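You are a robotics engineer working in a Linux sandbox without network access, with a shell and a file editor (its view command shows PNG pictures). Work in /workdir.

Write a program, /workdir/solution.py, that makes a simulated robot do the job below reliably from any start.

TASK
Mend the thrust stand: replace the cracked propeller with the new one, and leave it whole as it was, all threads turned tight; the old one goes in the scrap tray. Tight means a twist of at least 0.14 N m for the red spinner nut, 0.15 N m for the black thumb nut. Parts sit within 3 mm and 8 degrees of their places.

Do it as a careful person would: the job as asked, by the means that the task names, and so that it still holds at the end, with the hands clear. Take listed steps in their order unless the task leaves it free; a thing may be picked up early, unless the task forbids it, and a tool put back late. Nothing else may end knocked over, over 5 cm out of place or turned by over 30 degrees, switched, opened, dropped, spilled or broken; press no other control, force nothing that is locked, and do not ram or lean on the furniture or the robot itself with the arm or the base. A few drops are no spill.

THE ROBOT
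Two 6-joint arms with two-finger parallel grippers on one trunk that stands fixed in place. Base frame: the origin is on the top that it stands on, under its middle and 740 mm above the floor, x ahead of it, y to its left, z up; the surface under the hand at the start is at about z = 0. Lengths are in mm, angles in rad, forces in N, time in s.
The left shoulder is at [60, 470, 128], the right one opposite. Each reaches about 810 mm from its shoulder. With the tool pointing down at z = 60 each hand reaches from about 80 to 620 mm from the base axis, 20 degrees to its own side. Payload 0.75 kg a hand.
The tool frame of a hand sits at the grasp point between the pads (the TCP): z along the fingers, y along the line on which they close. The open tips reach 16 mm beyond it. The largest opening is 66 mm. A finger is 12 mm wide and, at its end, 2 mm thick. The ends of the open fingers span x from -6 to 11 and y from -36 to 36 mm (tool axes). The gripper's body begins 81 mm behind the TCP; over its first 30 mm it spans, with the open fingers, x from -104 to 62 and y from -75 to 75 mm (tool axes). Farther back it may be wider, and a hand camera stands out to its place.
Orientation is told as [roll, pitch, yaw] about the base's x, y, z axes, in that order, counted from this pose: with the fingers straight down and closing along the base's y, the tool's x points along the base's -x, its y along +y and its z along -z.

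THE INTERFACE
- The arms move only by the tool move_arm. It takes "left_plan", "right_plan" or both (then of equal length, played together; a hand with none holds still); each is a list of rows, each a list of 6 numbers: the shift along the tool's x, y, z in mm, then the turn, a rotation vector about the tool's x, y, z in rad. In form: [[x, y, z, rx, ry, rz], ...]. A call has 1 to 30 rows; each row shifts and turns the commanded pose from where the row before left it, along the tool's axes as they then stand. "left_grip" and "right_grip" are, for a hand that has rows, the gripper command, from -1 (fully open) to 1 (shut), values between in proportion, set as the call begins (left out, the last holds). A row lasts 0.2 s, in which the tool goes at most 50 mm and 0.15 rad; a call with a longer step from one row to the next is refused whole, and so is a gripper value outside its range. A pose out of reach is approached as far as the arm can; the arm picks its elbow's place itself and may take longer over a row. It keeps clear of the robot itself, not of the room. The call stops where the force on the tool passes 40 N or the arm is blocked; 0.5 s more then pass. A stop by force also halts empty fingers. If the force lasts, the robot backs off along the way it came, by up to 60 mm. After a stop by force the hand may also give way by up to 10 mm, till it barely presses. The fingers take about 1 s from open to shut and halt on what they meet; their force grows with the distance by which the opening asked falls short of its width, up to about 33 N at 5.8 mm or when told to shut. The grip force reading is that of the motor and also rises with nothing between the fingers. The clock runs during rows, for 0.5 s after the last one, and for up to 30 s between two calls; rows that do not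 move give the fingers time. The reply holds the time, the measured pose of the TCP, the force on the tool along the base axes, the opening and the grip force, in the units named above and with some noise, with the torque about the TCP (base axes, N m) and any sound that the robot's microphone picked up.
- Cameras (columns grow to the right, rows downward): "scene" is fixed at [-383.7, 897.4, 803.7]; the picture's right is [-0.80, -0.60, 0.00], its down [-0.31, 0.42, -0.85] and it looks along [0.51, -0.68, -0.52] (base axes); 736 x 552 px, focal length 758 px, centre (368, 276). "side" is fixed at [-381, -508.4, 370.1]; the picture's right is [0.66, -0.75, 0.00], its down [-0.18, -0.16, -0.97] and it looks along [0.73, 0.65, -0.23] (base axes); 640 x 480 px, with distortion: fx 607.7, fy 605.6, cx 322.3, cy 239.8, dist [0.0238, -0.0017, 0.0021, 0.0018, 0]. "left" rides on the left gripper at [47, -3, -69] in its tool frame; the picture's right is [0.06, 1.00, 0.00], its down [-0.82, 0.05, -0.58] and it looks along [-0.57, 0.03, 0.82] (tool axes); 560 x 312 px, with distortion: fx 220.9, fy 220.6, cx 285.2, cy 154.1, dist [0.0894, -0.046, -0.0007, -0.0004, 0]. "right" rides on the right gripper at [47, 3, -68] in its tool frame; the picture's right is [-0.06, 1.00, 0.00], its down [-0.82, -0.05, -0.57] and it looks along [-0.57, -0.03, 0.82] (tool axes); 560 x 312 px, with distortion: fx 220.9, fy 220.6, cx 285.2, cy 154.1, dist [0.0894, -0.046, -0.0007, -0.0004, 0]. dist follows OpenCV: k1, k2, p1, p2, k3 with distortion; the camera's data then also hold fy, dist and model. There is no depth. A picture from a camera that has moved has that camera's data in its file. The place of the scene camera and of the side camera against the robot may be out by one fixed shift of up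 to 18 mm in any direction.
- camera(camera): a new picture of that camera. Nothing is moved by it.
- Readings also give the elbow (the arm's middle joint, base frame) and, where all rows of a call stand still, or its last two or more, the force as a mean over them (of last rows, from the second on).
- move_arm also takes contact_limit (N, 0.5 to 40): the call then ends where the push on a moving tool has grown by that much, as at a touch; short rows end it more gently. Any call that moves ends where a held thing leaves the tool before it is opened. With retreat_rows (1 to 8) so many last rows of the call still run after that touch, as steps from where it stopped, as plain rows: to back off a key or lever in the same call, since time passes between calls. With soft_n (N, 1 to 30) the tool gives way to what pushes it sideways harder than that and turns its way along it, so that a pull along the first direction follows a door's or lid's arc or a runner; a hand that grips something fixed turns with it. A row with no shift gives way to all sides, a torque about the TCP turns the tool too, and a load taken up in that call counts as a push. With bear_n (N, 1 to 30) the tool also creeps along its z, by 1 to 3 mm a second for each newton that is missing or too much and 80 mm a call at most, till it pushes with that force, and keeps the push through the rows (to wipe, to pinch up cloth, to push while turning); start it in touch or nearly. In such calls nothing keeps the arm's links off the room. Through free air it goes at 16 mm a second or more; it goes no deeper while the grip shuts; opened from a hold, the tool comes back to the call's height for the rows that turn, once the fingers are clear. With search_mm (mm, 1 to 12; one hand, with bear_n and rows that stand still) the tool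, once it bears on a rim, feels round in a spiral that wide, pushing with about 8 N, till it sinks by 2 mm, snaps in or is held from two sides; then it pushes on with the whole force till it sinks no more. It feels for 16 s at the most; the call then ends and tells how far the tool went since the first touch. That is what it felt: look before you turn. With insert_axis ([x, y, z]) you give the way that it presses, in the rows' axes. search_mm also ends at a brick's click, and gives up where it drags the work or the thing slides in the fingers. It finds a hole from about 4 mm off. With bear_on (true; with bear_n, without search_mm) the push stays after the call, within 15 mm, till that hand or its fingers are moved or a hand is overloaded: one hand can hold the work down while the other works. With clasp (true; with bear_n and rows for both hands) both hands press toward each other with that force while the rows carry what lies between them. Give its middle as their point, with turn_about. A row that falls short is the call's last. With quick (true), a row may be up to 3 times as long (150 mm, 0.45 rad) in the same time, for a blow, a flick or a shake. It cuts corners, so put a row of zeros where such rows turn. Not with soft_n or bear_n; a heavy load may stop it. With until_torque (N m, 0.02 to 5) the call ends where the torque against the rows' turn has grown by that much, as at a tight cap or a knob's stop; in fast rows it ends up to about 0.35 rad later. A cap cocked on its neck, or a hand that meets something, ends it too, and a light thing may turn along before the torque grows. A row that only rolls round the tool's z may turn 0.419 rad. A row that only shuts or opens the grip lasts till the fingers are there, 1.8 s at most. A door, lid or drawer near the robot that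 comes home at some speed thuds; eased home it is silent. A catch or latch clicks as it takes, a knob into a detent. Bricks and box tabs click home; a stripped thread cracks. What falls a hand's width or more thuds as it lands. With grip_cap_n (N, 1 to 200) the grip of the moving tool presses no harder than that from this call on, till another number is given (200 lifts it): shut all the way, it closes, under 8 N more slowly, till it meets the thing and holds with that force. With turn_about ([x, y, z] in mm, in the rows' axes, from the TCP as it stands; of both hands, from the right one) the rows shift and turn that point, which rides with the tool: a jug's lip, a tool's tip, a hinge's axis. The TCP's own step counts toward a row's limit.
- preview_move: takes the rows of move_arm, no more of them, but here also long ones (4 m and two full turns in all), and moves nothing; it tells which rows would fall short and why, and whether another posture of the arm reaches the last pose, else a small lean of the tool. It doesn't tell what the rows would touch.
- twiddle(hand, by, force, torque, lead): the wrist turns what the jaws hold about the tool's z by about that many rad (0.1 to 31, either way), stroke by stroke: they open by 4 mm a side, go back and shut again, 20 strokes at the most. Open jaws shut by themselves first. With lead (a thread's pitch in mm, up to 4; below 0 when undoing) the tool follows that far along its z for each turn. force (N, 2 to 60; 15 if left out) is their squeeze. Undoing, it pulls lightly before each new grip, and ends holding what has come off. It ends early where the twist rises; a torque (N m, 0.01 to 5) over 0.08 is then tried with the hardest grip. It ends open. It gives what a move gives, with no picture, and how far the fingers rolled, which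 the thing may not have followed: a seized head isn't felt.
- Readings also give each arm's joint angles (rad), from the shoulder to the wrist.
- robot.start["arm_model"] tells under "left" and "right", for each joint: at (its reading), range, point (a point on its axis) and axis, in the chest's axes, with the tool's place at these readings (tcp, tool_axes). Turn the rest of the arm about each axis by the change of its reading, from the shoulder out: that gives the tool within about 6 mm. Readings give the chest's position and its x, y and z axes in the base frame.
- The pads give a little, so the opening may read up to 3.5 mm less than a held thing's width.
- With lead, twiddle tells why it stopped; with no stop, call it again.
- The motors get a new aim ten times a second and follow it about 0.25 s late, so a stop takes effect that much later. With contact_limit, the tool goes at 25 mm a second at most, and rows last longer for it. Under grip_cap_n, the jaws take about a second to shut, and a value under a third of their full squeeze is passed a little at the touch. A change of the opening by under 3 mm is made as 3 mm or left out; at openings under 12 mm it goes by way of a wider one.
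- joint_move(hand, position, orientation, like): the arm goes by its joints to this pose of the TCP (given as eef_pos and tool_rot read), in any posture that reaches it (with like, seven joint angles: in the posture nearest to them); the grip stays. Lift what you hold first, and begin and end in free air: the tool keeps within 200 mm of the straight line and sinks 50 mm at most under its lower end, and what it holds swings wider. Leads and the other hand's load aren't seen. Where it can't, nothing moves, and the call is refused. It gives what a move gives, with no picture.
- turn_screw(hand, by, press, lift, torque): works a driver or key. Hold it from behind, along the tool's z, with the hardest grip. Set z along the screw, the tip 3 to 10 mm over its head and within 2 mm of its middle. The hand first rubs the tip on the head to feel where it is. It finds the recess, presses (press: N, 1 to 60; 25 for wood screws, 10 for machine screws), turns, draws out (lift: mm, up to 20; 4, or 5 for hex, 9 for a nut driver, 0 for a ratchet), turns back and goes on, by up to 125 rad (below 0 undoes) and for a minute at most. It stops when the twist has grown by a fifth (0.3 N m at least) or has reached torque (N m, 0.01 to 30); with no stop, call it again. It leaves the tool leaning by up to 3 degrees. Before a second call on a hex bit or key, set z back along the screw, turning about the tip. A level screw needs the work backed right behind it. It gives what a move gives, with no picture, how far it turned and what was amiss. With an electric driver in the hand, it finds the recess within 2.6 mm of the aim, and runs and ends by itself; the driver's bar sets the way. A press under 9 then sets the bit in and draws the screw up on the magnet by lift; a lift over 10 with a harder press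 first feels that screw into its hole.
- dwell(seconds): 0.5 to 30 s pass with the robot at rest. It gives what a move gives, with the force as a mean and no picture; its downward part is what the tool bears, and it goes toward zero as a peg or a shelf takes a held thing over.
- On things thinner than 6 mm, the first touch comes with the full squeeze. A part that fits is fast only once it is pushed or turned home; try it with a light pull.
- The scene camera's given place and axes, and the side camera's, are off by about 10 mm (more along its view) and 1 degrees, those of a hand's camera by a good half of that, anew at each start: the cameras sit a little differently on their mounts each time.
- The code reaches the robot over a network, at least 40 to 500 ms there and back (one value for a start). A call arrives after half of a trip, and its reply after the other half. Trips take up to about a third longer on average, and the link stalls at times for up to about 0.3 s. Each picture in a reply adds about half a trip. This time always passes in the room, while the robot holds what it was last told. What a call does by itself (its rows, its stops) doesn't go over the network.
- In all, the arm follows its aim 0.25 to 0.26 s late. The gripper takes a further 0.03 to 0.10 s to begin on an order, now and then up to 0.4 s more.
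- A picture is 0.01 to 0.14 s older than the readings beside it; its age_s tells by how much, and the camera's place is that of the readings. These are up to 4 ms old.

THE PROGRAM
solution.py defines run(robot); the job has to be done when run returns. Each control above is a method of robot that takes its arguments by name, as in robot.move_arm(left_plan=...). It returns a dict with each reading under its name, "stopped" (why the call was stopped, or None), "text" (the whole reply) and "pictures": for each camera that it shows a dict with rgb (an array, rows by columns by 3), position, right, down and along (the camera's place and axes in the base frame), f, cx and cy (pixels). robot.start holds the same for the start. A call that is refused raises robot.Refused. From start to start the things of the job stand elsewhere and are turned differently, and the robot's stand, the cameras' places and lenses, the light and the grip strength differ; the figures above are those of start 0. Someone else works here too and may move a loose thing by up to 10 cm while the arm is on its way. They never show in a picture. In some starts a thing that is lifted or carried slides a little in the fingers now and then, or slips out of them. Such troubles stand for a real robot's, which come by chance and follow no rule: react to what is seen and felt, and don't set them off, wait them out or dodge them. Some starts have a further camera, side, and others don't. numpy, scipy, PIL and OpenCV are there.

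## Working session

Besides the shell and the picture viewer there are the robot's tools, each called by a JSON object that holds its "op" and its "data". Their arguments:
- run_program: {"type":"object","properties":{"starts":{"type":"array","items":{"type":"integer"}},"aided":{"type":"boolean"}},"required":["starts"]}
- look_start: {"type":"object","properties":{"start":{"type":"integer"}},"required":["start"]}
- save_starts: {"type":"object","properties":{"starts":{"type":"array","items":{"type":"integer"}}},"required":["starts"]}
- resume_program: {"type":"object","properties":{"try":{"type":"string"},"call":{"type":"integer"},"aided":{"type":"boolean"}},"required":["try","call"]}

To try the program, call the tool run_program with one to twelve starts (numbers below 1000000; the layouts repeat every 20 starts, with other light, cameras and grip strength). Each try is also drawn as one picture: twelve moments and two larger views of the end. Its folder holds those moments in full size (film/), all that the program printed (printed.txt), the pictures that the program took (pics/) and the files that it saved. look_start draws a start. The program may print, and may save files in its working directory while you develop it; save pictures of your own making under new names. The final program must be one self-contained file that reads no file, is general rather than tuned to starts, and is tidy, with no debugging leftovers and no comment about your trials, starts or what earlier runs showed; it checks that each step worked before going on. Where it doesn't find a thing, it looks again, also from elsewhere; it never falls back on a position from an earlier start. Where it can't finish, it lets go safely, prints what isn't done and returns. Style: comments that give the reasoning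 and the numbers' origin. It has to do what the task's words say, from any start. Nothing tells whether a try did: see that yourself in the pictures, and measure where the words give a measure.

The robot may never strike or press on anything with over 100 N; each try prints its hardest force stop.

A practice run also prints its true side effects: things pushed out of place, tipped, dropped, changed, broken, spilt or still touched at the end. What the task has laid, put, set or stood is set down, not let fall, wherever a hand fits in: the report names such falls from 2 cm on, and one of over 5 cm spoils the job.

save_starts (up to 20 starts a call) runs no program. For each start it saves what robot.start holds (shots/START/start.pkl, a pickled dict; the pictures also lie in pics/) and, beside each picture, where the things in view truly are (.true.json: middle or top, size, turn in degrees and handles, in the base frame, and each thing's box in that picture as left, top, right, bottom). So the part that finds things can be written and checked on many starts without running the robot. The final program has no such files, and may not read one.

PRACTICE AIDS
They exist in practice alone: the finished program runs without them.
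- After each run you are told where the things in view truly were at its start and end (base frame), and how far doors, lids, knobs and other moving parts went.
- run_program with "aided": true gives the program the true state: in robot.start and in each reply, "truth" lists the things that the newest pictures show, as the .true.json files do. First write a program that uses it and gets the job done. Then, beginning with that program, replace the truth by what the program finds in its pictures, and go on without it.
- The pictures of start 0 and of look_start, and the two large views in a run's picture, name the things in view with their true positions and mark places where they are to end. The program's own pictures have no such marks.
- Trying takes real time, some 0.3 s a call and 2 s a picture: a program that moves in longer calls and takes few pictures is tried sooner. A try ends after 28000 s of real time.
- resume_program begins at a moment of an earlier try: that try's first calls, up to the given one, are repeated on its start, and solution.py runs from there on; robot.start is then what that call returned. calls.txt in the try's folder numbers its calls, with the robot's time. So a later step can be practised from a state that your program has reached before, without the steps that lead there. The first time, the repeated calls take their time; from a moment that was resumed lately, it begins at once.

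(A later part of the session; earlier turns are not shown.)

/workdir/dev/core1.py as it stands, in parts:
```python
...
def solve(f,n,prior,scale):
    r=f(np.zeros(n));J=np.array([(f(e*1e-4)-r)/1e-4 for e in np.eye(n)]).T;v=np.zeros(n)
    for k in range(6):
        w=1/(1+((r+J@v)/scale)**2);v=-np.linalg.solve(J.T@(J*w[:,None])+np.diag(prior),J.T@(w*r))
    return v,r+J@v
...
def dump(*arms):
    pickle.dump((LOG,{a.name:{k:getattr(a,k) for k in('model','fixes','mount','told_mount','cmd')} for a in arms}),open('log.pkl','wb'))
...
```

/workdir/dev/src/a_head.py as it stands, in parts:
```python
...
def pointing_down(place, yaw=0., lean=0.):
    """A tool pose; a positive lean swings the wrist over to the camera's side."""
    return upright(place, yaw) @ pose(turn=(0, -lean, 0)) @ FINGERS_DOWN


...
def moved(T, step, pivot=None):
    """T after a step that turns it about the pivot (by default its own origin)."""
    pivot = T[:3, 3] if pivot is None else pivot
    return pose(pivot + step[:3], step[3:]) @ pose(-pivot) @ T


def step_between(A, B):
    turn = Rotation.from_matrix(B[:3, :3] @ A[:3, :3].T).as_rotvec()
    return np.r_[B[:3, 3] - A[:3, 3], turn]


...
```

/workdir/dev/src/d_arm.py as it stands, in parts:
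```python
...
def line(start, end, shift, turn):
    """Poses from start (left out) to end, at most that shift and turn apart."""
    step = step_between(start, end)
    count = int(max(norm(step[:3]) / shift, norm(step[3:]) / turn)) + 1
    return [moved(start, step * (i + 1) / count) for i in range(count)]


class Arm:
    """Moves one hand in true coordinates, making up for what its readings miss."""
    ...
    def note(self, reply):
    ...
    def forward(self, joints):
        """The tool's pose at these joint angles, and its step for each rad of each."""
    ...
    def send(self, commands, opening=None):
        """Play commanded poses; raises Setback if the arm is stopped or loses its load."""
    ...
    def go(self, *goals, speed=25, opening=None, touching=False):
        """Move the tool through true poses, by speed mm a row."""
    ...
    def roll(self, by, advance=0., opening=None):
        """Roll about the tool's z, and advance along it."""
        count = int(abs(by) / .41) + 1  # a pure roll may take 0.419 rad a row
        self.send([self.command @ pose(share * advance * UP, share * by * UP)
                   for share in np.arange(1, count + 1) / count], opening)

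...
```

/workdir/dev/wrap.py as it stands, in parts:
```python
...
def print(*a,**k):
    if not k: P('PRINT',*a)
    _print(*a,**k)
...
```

{"op": "run_program", "data": {"starts": [20,22], "aided": true}}

```text
start 20: the program ran to its end; ended at 190 s after 105 calls; force stops 0; side effects: none; picture: runs/015_start20/film.png
truly, at the start (base frame, mm): new propeller middle [265.0, -225.0, 23.0], turned -86.0 degrees; propeller washer middle [265.0, 50.0, 65.0], turned -90.0 degrees; yellow wire guard middle [265.0, 50.0, 77.0], turned -90.0 degrees; red spinner nut middle [265.0, 50.0, 82.0], turned -90.0 degrees; black thumb nut middle [265.0, 162.0, 83.0], turned -90.0 degrees; black thumb nut middle [265.0, -62.0, 83.0], turned -90.0 degrees; cracked propeller middle [265.0, 50.0, 55.0], turned -90.0 degrees; scrap top [273.0, 321.0, 4.0], turned -82.0 degrees; thrust stand leaflet middle [496.0, 178.0, 133.0], turned -95.0 degrees; scrap tray middle [273.0, 321.0, 14.0], turned -82.0 degrees
truly, at the end (base frame, mm): new propeller middle [265.0, -225.0, 23.0], turned -86.0 degrees; propeller washer middle [265.0, 50.0, 65.0], turned -90.0 degrees; yellow wire guard middle [265.0, 50.0, 77.0], turned -90.0 degrees; red spinner nut middle [265.0, 50.0, 82.0], turned -90.0 degrees; black thumb nut middle [265.0, 162.0, 83.0], turned -90.0 degrees; black thumb nut middle [265.0, -62.0, 83.0], turned -90.0 degrees; cracked propeller middle [265.0, 50.0, 55.0], turned -90.0 degrees; scrap top [273.0, 321.0, 4.0], turned -82.0 degrees; thrust stand leaflet middle [496.0, 178.0, 133.0], turned -95.0 degrees; scrap tray middle [273.0, 321.0, 14.0], turned -82.0 degrees
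first mid [ -2.3  -0.0  -2.7   2.9   2.2  -3.8] half [  3.8  10.6   6.2   1.8   2.2   5.9] rep [  2.4   3.1   4.9   7.1   7.8   8.7]
rolls mid [  4.2   5.5   3.0  -0.4  -1.4  -6.1] half [  3.6  10.5   5.0   3.5  -0.9   5.8] rep [  1.5   1.7   4.6   2.6   1.0   4.7]
advan mid [ -1.5   3.8  -2.8  -1.1   1.9 -10.5] half [  3.7  12.9   1.0   1.9   3.0   5.7] rep [  2.1   4.4   6.1   5.5   8.3   7.3]
finge mid [ -1.4   1.7  -0.1  -0.1  -1.0 -12.0] half [  3.3  10.1   6.0   3.1   1.2   5.7] rep [  2.6   1.3   2.8   2.8   1.0   7.8]
jumps mid [ -3.0   1.7   0.9   2.4  -5.9 -12.7] half [  4.7  11.8   4.3   1.3   3.2   7.6] rep [  4.6   3.7   6.4   2.9   5.2   5.7]
None
resyn mid [ -4.4   2.6  -0.5   4.0  -4.3 -14.2] half [  4.4  10.7   6.3   1.7   1.9   5.8] rep [  3.1   3.3   1.0   1.8   2.2   6.5]
None
resy2 mid [ -5.0   1.5   0.2   5.7  -5.6 -18.1] half [  4.5  13.0   2.8   0.8   2.4   8.6] rep [  1.9   4.2   0.7   1.3   7.4   1.3]

start 22: the program ran to its end; ended at 194 s after 105 calls; force stops 0; side effects: none; picture: runs/015_start22/film.png
truly, at the start (base frame, mm): new propeller middle [265.0, -325.0, 23.0], turned -86.0 degrees; propeller washer middle [265.0, -50.0, 65.0], turned -90.0 degrees; yellow wire guard middle [265.0, -50.0, 77.0], turned -90.0 degrees; red spinner nut middle [265.0, -50.0, 82.0], turned -90.0 degrees; black thumb nut middle [265.0, 62.0, 83.0], turned -90.0 degrees; black thumb nut middle [265.0, -162.0, 83.0], turned -90.0 degrees; cracked propeller middle [265.0, -50.0, 55.0], turned -90.0 degrees; scrap top [173.0, 258.0, 4.0], turned -70.0 degrees; thrust stand leaflet middle [576.0, -44.0, 133.0], turned -103.0 degrees; scrap tray middle [173.0, 258.0, 14.0], turned -70.0 degrees; bench power supply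 middle [350.0, -570.0, 45.0], turned -90.0 degrees
truly, at the end (base frame, mm): new propeller middle [265.0, -325.0, 23.0], turned -86.0 degrees; propeller washer middle [265.0, -50.0, 65.0], turned -90.0 degrees; yellow wire guard middle [265.0, -50.0, 77.0], turned -90.0 degrees; red spinner nut middle [265.0, -50.0, 82.0], turned -90.0 degrees; black thumb nut middle [265.0, 62.0, 83.0], turned -90.0 degrees; black thumb nut middle [265.0, -162.0, 83.0], turned -90.0 degrees; cracked propeller middle [265.0, -50.0, 55.0], turned -90.0 degrees; scrap top [173.0, 258.0, 4.0], turned -70.0 degrees; thrust stand leaflet middle [576.0, -44.0, 133.0], turned -103.0 degrees; scrap tray middle [173.0, 258.0, 14.0], turned -70.0 degrees
first mid [ -1.1  -6.2  -0.2   6.4  -3.5  -2.4] half [  2.5  10.7   7.1   3.7  -0.2   5.4] rep [  3.9   2.5   0.7   3.2   1.0   1.8]
rolls mid [  7.9   6.7   4.9  -5.2  -0.9  -0.8] half [  3.8  10.6   7.5   2.3   0.4   4.7] rep [  2.1   3.7   5.9   4.2   2.6   2.3]
advan mid [  1.4   0.1   1.5  -1.5   4.0  -6.5] half [  3.2  11.1   5.1   3.6   3.1   4.0] rep [  3.8   1.1   3.5   5.8   8.4   0.7]
finge mid [  1.7  -3.1   6.3  -2.4   1.9  -6.2] half [  3.0  10.6   5.5   4.0   2.1   3.8] rep [  1.2   4.4   5.1   1.0   2.1   0.4]
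jumps mid [ -0.3  -1.7   2.4  -0.1   2.9  -6.2] half [  4.5   9.8   6.9   0.9   1.8   6.4] rep [  1.1   3.1   1.6   4.0   5.2   3.5]
None
resyn mid [ -2.1  -4.2   7.5   3.6  -1.2  -6.4] half [  3.2  11.2   5.4   2.6   0.4   6.0] rep [  3.2   1.1   4.2   4.4   1.4   2.7]
stopped in row 2 (right hand): the force on the tool changed by as much as was asked; the commanded pose now lies on the row's line, as far along as the tool got
resy2 mid [  6.5   5.8 -19.6  -3.8  15.9   7.6] half [  3.0  11.1   5.2   1.4   1.4   3.3] rep [  2.7   5.1   2.1   1.7   3.1   4.9]
```

```bash
cd /workdir/dev; sed -n 2,4p ../runs/015_start20/calls.txt | cut -c1-300; cat src/a_head.py src/b_shapes.py src/c_vision.py src/d_arm.py > ../solution.py; cat >> ../solution.py <<'E'
np.set_printoptions(precision=1,suppress=True,linewidth=220,formatter={'float':lambda x:'%5.1f'%x})
import pickle
def run(robot):
    a=Arm(robot,'right');a.go(pointing_down((200,-60,170)));C=pointing_down((200,-60,170));O=[];note=a.note
    def n2(r): note(r);a.r=r
    a.note=n2
    def rec(tag): O.append((tag,a.r['t'],solve(a.forward(a.joints)[1],step_between(a.reading,a.command))*1e3,step_between(a.reading,a.command)*[1,1,1,1e3,1e3,1e3],a.r['right_contact_force']))
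    def probe(tag,n=1):
        for sg in(1,)*n:
            d=moved(C,sg*a.forward(a.joints)[1]@np.array([1,1,1,1,1,1])*-.035)
            a.send(line(a.command,d,12,.1)+[d,d]+line(d,C,4,.1)+[C]);rec(tag)
    probe('probe',8)
    for k in range(5): a.note(robot.dwell(seconds=4));rec('dwell')
    for k in range(5): a.send([C]*5);rec('still')
    probe('probe',2)
    for k in range(3): a.roll(1.9,0);a.roll(-1.9,0);rec('roll ');probe('probe',2)
    pickle.dump(O,open('o.pkl','wb'))
E
```

```text
2 3.6 s move_arm
3 6.3 s move_arm
4 7.9 s move_arm
```

{"op": "run_program", "data": {"starts": [20], "aided": true}}

```text
start 20: the program ran to its end; ended at 105 s after 33 calls; force stops 0; side effects: none; picture: runs/016_start20/film.png
truly, at the start (base frame, mm): new propeller middle [265.0, -225.0, 23.0], turned -86.0 degrees; propeller washer middle [265.0, 50.0, 65.0], turned -90.0 degrees; yellow wire guard middle [265.0, 50.0, 77.0], turned -90.0 degrees; red spinner nut middle [265.0, 50.0, 82.0], turned -90.0 degrees; black thumb nut middle [265.0, 162.0, 83.0], turned -90.0 degrees; black thumb nut middle [265.0, -62.0, 83.0], turned -90.0 degrees; cracked propeller middle [265.0, 50.0, 55.0], turned -90.0 degrees; scrap top [273.0, 321.0, 4.0], turned -82.0 degrees; thrust stand leaflet middle [496.0, 178.0, 133.0], turned -95.0 degrees; scrap tray middle [273.0, 321.0, 14.0], turned -82.0 degrees
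truly, at the end (base frame, mm): new propeller middle [265.0, -225.0, 23.0], turned -86.0 degrees; propeller washer middle [265.0, 50.0, 65.0], turned -90.0 degrees; yellow wire guard middle [265.0, 50.0, 77.0], turned -90.0 degrees; red spinner nut middle [265.0, 50.0, 82.0], turned -90.0 degrees; black thumb nut middle [265.0, 162.0, 83.0], turned -90.0 degrees; black thumb nut middle [265.0, -62.0, 83.0], turned -90.0 degrees; cracked propeller middle [265.0, 50.0, 55.0], turned -90.0 degrees; scrap top [273.0, 321.0, 4.0], turned -82.0 degrees; thrust stand leaflet middle [496.0, 178.0, 133.0], turned -95.0 degrees; scrap tray middle [273.0, 321.0, 14.0], turned -82.0 degrees
```

```bash
cd /workdir/dev; python - <<'E'
import pickle,numpy as np
np.set_printoptions(precision=1,suppress=True,linewidth=220,formatter={'float':lambda x:'%5.1f'%x})
for o in pickle.load(open('../runs/016_start20/o.pkl','rb')): print(*o)
E
```

```text
probe 6.0 [ -0.9  13.9  -3.2   8.4   8.0   2.4] [ -1.3   0.2  -5.1 -15.0  14.0  -4.1] [0.9, 0.3, 1.0]
probe 9.9 [  3.0  11.7   2.9   4.3   3.7  -0.4] [ -2.3  -0.1  -6.0 -16.0  10.0   2.9] [0.8, -0.4, 1.1]
probe 13.9 [  1.8  11.4  -3.2   3.1   4.4   1.5] [ -1.2   0.8  -4.0 -11.0   7.0  -0.0] [0.3, -1.0, 0.1]
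probe 17.9 [  2.6  13.5  -7.0   2.8  12.5   7.4] [ -1.7   0.3  -3.8 -17.0   9.0  -5.1] [0.8, -0.2, 0.3]
probe 21.8 [  4.7  12.2  -0.3  -1.0   5.8   6.8] [ -1.9   0.1  -5.2 -17.0   5.0  -2.0] [1.1, 0.3, -0.3]
probe 25.8 [ -0.8  10.6  -2.0   3.1   4.1   1.9] [ -0.2   0.2  -4.0 -11.0   7.0  -3.0] [0.6, -0.4, 0.4]
probe 29.8 [  2.0  13.9  -2.5   0.5   8.9   0.1] [ -1.1  -0.2  -5.3 -19.0   7.0   1.9] [0.1, -0.3, 1.0]
probe 33.7 [  2.8  11.7  -2.4  -1.1   9.3   1.0] [ -1.2  -0.4  -4.4 -18.0   5.0   2.0] [0.4, 0.1, 0.8]
dwell 38.3 [  2.8  11.2  -3.3  -2.4   8.2   1.0] [ -0.8  -0.1  -3.9 -16.0   3.0   2.0] [0.6, -0.5, 0.3]
dwell 42.9 [  1.2  10.7  -4.9  -0.7   8.7  -0.7] [ -0.4   0.0  -3.2 -14.0   4.0   2.0] [0.5, -0.3, 0.1]
dwell 47.4 [  1.4   9.3  -4.5  -2.0   7.2  -0.3] [ -0.2   0.1  -2.7 -12.0   2.0   2.0] [-0.3, -0.6, 0.3]
dwell 52.0 [  0.8   8.5  -4.3  -1.4   5.9   0.9] [  0.0   0.2  -2.4 -10.0   2.0  -0.0] [0.1, -0.8, 0.4]
dwell 56.5 [  0.3   8.6  -5.8  -1.4   7.3   0.5] [  0.2   0.2  -2.0 -10.0   2.0  -0.0] [0.3, -0.1, 0.2]
still 58.1 [  0.3   8.5  -6.0  -1.4   7.6   0.5] [  0.2   0.2  -1.9 -10.0   2.0  -0.0] [0.9, -0.4, 0.3]
still 59.6 [  0.1   8.7  -6.2  -1.4   7.6   0.3] [  0.3   0.2  -1.9 -10.0   2.0  -0.0] [-1.0, 0.6, -0.8]
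still 61.2 [ -0.8   9.0  -7.7  -1.4   8.8  -0.6] [  0.7   0.2  -1.6 -10.0   2.0  -0.0] [0.5, -0.5, 0.6]
still 62.8 [ -1.3   7.8  -6.2  -0.7   6.7  -1.2] [  0.8   0.2  -1.5  -8.0   2.0  -0.0] [-0.1, -0.9, 0.7]
still 64.3 [ -1.3   7.7  -6.5  -0.7   7.0  -1.2] [  0.8   0.2  -1.4  -8.0   2.0  -0.0] [0.1, -0.6, -0.8]
probe 68.5 [  2.8  14.2  -7.3  -1.3  11.7   6.0] [ -0.9   0.3  -4.0 -18.0   5.0  -3.0] [0.0, 0.8, 0.9]
probe 72.5 [  2.1  15.7  -4.9  -2.3  10.6   7.4] [ -0.5  -0.1  -5.4 -21.0   4.9  -5.1] [-0.1, 0.1, 0.1]
roll  75.6 [  0.9   0.5  -0.4  -1.3  -4.5 -22.0] [  0.2   1.0  -0.1   3.9  -2.8  23.0] [-1.5, -0.9, 0.0]
probe 79.4 [  5.6   3.2   5.6   1.9   1.3  -3.6] [ -3.1  -0.4  -3.1  -9.0   5.0   9.0] [0.3, -0.1, 0.6]
probe 83.3 [  8.5   3.1   5.5  -0.0  -2.3  -5.5] [ -3.7   0.6  -3.0  -6.0   2.0  14.0] [0.9, 0.3, 0.5]
roll  86.5 [  0.3   1.1  -2.2   1.0   2.8 -32.8] [ -0.3   0.1   0.2  -1.2   1.4  33.0] [-0.7, -0.1, 0.7]
probe 90.2 [  6.6   3.8   0.2  -1.0   5.2  -4.3] [ -2.8   0.0  -1.7  -9.0   2.0  11.0] [-0.6, 0.3, 1.8]
probe 94.2 [  1.9   3.0   2.3  -4.1   0.7  -9.6] [ -0.2  -0.5  -2.0  -7.0  -2.0  12.0] [-0.3, 0.6, 1.2]
roll  97.3 [ -0.2  -3.1  -0.8   0.5   1.9 -24.2] [ -0.1  -0.3   1.6   2.3  -0.2  24.0] [-0.2, -0.4, 0.6]
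probe 101.3 [  3.9  -0.3   6.8   4.8   1.5  -6.6] [ -3.1  -0.9  -1.9  -6.0   7.0  10.0] [0.4, 0.4, 1.4]
probe 105.2 [  5.2   1.0   3.1   1.6   3.7  -5.9] [ -2.9  -0.5  -1.4  -7.0   4.0  11.0] [-0.1, -0.4, 0.8]
```

```bash
cd /workdir/dev; ls; wc -l src/*; cat src/a_head.py src/d_arm.py
```

```text
F1.pkl
ba2.py
ba3.py
ba4.py
ba_stand.py
c1.py
c2.py
core0.py
core1.py
crop.py
e1.py
e2.py
e3.py
e4.py
e5.py
e6.py
e7.py
e8.py
ext1.py
ext2.py
fing0.py
fing1.py
fitguard.py
fr.py
guard2.py
hy.py
k1.py
k2.py
kin1.py
kin2.py
kin3.py
kin5.py
lay.py
lib.py
mk.py
mont.py
o.txt
pstand.pkl
rect.py
src
t1.py
t2.py
top.py
v1.py
v2.py
vis.py
vis1.py
wrap.py
   91 src/a_head.py
  169 src/b_shapes.py
  149 src/c_vision.py
  220 src/d_arm.py
  541 src/e_job.py
 1170 total
"""Mend the thrust stand: swap the cracked propeller for the new one.

The thumb nuts, the guard, the spinner nut and the washer come off and are parked
on bare table; the cracked propeller goes in the scrap tray; the new one goes on
the shaft, and the rest goes back in reverse order.

The arms' readings are millimetres and degrees off, while the holes leave about
half a millimetre of play. So all fine work rests on the hand cameras, by fitting
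shape models to edges in their pictures: the fingers show how a camera sits on its
hand, the stand shows where the hand is, and a part shows how it lies or is held.

Lengths are in mm, angles in rad. A pose is a 4 x 4 matrix. A step between poses is
six numbers: a shift and a rotation vector, both in base axes.
"""
from collections import namedtuple
from dataclasses import dataclass

import cv2
import numpy as np
from numpy.linalg import inv, norm, solve
from scipy.spatial.transform import Rotation


class Setback(Exception):
    """A step failed in a way that a fresh attempt may put right."""


class GiveUp(Exception):
    """The job cannot be finished."""


# ----------------------------------------------------------------------------
# Poses
# ----------------------------------------------------------------------------

UP = np.array([0., 0., 1.])
FINGERS_DOWN = np.diag([-1., 1., -1., 1.])  # the tool at roll = pitch = yaw = 0


def pose(place=(0, 0, 0), turn=(0, 0, 0)):
    T = np.eye(4)
    T[:3, :3] = cv2.Rodrigues(np.array(turn, float))[0]
    T[:3, 3] = place
    return T


def upright(place, yaw=0.):
    return pose(place, yaw * UP)


def pointing_down(place, yaw=0., lean=0.):
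    """A tool pose; a positive lean swings the wrist over to the camera's side."""
    return upright(place, yaw) @ pose(turn=(0, -lean, 0)) @ FINGERS_DOWN


def yaw_of(T):
    """Heading of a part or of the tool: both have their y along the base's at 0."""
    return np.arctan2(-T[0, 1], T[1, 1])


def moved(T, step, pivot=None):
    """T after a step that turns it about the pivot (by default its own origin)."""
    pivot = T[:3, 3] if pivot is None else pivot
    return pose(pivot + step[:3], step[3:]) @ pose(-pivot) @ T


def step_between(A, B):
    turn = Rotation.from_matrix(B[:3, :3] @ A[:3, :3].T).as_rotvec()
    return np.r_[B[:3, 3] - A[:3, 3], turn]


def raised(T, by):
    return pose(by * UP) @ T


def at_height(T, z):
    return raised(T, z - T[2, 3])


def placed(T, points):
    return np.asarray(points, float) @ T[:3, :3].T + T[:3, 3]


def unit(v):
    return v / (norm(v, axis=-1, keepdims=True) + 1e-12)


def wrapped(angle, period):
    return (angle + period / 2) % period - period / 2


# ----------------------------------------------------------------------------
# One arm
# ----------------------------------------------------------------------------

JOINTS = [0, 1, 3, 4, 5, 6]  # of the seven readings; the third is no joint
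WRIST = 200                  # the wrist's centre lies this far behind the TCP (arm model)
REACH = 597                  # shoulder to wrist; at 606 the elbow is straight
ROLL_LIMIT = 2.95            # the last joint ends at 3.05 rad either way


def line(start, end, shift, turn):
    """Poses from start (left out) to end, at most that shift and turn apart."""
    step = step_between(start, end)
    count = int(max(norm(step[:3]) / shift, norm(step[3:]) / turn)) + 1
    return [moved(start, step * (i + 1) / count) for i in range(count)]


class Arm:
    """Moves one hand in true coordinates, making up for what its readings miss."""

    def __init__(self, robot, name):
        self.robot, self.name = robot, name
        self.model = robot.start["arm_model"][name]
        self.chest = pose(robot.start["chest position"])
        self.shoulder = placed(self.chest, self.model["point"][1])
        self.side = np.sign(self.shoulder[1])
        self.note(robot.start)
        self.command = self.reading
        picture = robot.start["pictures"][name]
        self.gains = white_balance(picture)
        self.told_mount = inv(self.reading) @ View(picture, self.gains).told
        self.mount = self.told_mount  # the camera's pose in the tool frame
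        self.fixes = []               # (reading, step from it to the true pose)
        self.bias = np.zeros((2, 6))  # learnt extra lag of each joint, going down and up
        self.load = None              # the part in the fingers ...
        self.hold = None              # ... and its pose in the tool frame

    def note(self, reply):
        def read(key):
            return np.array(reply[f"{self.name}_{key}"])
        turn = Rotation.from_euler("xyz", read("tool_rot")).as_rotvec()
        self.reading = pose(read("eef_pos"), turn) @ FINGERS_DOWN
        self.joints = read("joint angles")[JOINTS]
        self.opening = float(read("gripper_width"))
        self.twist = -read("moment") @ self.reading[:3, 2]  # against a tightening roll

    # Where the hand truly is

    def error(self, T):
        """The readings' error near T, interpolated between the fixes.

        A Gaussian process: an offset of about 3 mm, as much again that changes
        over an arm's length, half a millimetre that is local, and 0.3 mm of noise.
        """
        if not self.fixes:
            return np.zeros(6)
        readings, errors = zip(*self.fixes)
        keys = np.array([np.r_[P[:3, 3], 40 * P[:3, 0], WRIST * P[:3, 2]] for P in readings + (T,)])
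        apart = ((keys[:, None] - keys) ** 2).sum(2) / 2
        alike = 9 + 9 * np.exp(-apart / 300 ** 2) + .3 * np.exp(-apart / 60 ** 2)
        return alike[-1, :-1] @ solve(alike[:-1, :-1] + .1 * np.eye(len(errors)), np.array(errors))

    @property
    def pose(self):
        return moved(self.reading, self.error(self.reading))

    def place_camera(self, view):
        view.eye = moved(view.reading, self.error(view.reading)) @ self.mount

    def add_fix(self, view):
        self.fixes.append((view.reading, step_between(view.reading, view.eye @ inv(self.mount))))

    def snap(self):
        view = View(self.robot.camera(camera=self.name)["pictures"][self.name], self.gains)
        view.reading, view.opening = view.told @ inv(self.told_mount), self.opening
        return view

    def mask_fingers(self, view):
        for side in (1, -1):
            outline = (FINGER_OUTLINE + (0, view.opening / 2, 0)) * (1, side, 1)
            cv2.fillPoly(view.hidden, [np.int32(view.project(outline, self.mount).round())], 1)

    def look(self):
        view = self.snap()
        self.place_camera(view)
        self.mask_fingers(view)
        return view

    def calibrate(self):
        """Find how the camera sits on the hand, from the fingers at three openings."""
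        views = []
        for opening in (18, 40, 66):
            self.send([self.command], opening)
            views.append(self.snap())
            views[-1].eye = self.told_mount
        tool = np.eye(4)
        for reach in (40, 40, 30, 20, 10, 10, 5, 3, 3):  # 6 degrees are 23 pixels
            tool, _, share = fit(views, [Edge(trace_fingers, DARK, .12)], tool, (7, 7, 7, .022, .022, .022),
                                 (reach,), self.told_mount[:3, 3])
        self.mount = inv(tool) @ self.told_mount
        return share > .6

    # Joints

    def forward(self, joints):
        """The tool's pose at these joint angles, and its step for each rad of each."""
        T, axes, points = self.chest, [], []
        for j, angle in zip(JOINTS, joints):
            axis, point = np.array(self.model["axis"][j]), np.array(self.model["point"][j])
            axes.append(T[:3, :3] @ axis)
            points.append(placed(T, point))
            T = T @ pose(point, axis * (angle - self.model["at"][j])) @ pose(-point)
        tool = pose(self.model["tcp"])
        tool[:3, :3] = np.transpose(self.model["tool_axes"])
        T = T @ tool
        return T, np.c_[np.cross(axes, T[:3, 3] - points), axes].T

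    def to_wrist(self, T):
        return placed(T, -WRIST * UP) - self.shoulder

    def within_reach(self, T):
        """T, leant toward the shoulder as far as it takes to reach it (0.6 rad at most)."""
        axis = unit(np.cross(self.to_wrist(T), UP))
        for _ in range(60):
            if norm(self.to_wrist(T)) > REACH:
                T = moved(T, np.r_[0, 0, 0, .01 * axis])
        return T

    def lead(self, T, jacobian, way=np.zeros(6)):
        """The command that brings the tool to T, with each joint moving that way (-1 to 1).

        A joint stops short by its friction, and the shoulder sags as the arm reaches
        out. Both are in mrad here, measured by moving the joints to and fro.
        """
        out = norm(self.to_wrist(T)[:2])
        friction = np.array([4.7, 2 + .025 * out, 7.5, 2.5, 2.5, 4.5])
        sag = np.array([0, .055 * (out - 250), 0, 0, 0, 0])
        learnt = abs(way) * np.where(way > 0, self.bias[1], self.bias[0])
        return moved(T, jacobian @ ((friction * way - sag) / 1000 + learnt))

    def slack(self):
        """The command under which the tool stays put and presses on nothing."""
        return self.lead(self.reading, self.forward(self.joints)[1])

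    def room(self, sense):
        """How far the wrist can still roll about the tool's z in that sense (+1 or -1)."""
        return sense * ROLL_LIMIT - self.joints[5]

    # Moving

    def send(self, commands, opening=None):
        """Play commanded poses; raises Setback if the arm is stopped or loses its load."""
        commands = line(self.command, commands[0], 45, .42)[:-1] + commands
        for first in range(0, len(commands), 30):
            rows = []
            for command in commands[first:first + 30]:
                rows.append(step_between(np.eye(4), inv(self.command) @ command).tolist())
                self.command = command
            order = {f"{self.name}_plan": rows}
            if opening is not None:
                order[f"{self.name}_grip"] = 1 - opening / 33  # 66 mm are -1, shut is 1
            reply = self.robot.move_arm(**order)
            self.note(reply)
            if reply["stopped"] or "measured one" in reply["text"] or "out of reach" in reply["text"]:
                self.command = self.reading
            if self.load and self.opening < self.load.kind.width / 2:
                part, self.load = self.load, None
                part.pose = self.pose @ self.hold
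                raise Setback("it slipped out of the fingers")
            if reply["stopped"]:
                raise Setback(reply["stopped"])

    def plan(self, targets, speed):
        """Commands for straight lines through the targets; the joints' last angles and ways."""
        joints, way, commands = self.joints, np.zeros(6), []
        model, jacobian = self.forward(joints)
        offset = step_between(model, self.reading)
        for start, end in zip([self.reading] + targets, targets):
            for T in line(start, end, speed, .1) + [end]:  # the extra row lets the arm catch up
                change = np.clip(solve(jacobian, step_between(moved(model, offset), T)), -.3, .3)
                joints = joints + change
                way = np.clip(way + change / .001, -1, 1)
                model, jacobian = self.forward(joints)
                commands.append(self.lead(T, jacobian, way))
        return commands, joints, way

    def go(self, *goals, speed=25, opening=None, touching=False):
        """Move the tool through true poses, by speed mm a row."""
        targets = [self.within_reach(moved(goal, -self.error(goal))) for goal in goals]
        distance = norm(targets[-1][:3, 3] - self.reading[:3, 3])
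        self.bias *= np.exp(-distance / 200)  # what was learnt holds near there only
        commands, joints, way = self.plan(targets, speed)
        if abs(joints[5]) > ROLL_LIMIT + .07:  # the short way round would hit the wrist's stop
            self.roll(-self.joints[5])
            commands, joints, way = self.plan(targets, speed)
        self.send(line(self.command, commands[0], 45, .14) + commands[1:], opening)
        if distance < 30 and not touching:  # long moves overshoot, which says nothing of the lag
            short = solve(self.forward(self.joints)[1], step_between(self.reading, targets[-1]))
            self.bias += .5 * np.clip(short, -.004, .004) * [way == -1, way == 1]

    def settle(self, goal, within=1.):
        """Go to the goal, and correct up to twice if the tool rests beside it."""
        for _ in range(3):
            if norm((self.pose - goal)[:3, 3] * (1, 1, .5)) < within:
                return
            self.go(goal, speed=6)

    def roll(self, by, advance=0., opening=None):
        """Roll about the tool's z, and advance along it."""
        count = int(abs(by) / .41) + 1  # a pure roll may take 0.419 rad a row
        self.send([self.command @ pose(share * advance * UP, share * by * UP)
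                   for share in np.arange(1, count + 1) / count], opening)

    def fingers(self, opening):
        """Open or shut where the tool stands; the four rows cover a late start."""
        self.load = None
        slack = self.slack()
        self.send(line(self.command, slack, 45, .14) + [slack] * 3, opening)
```

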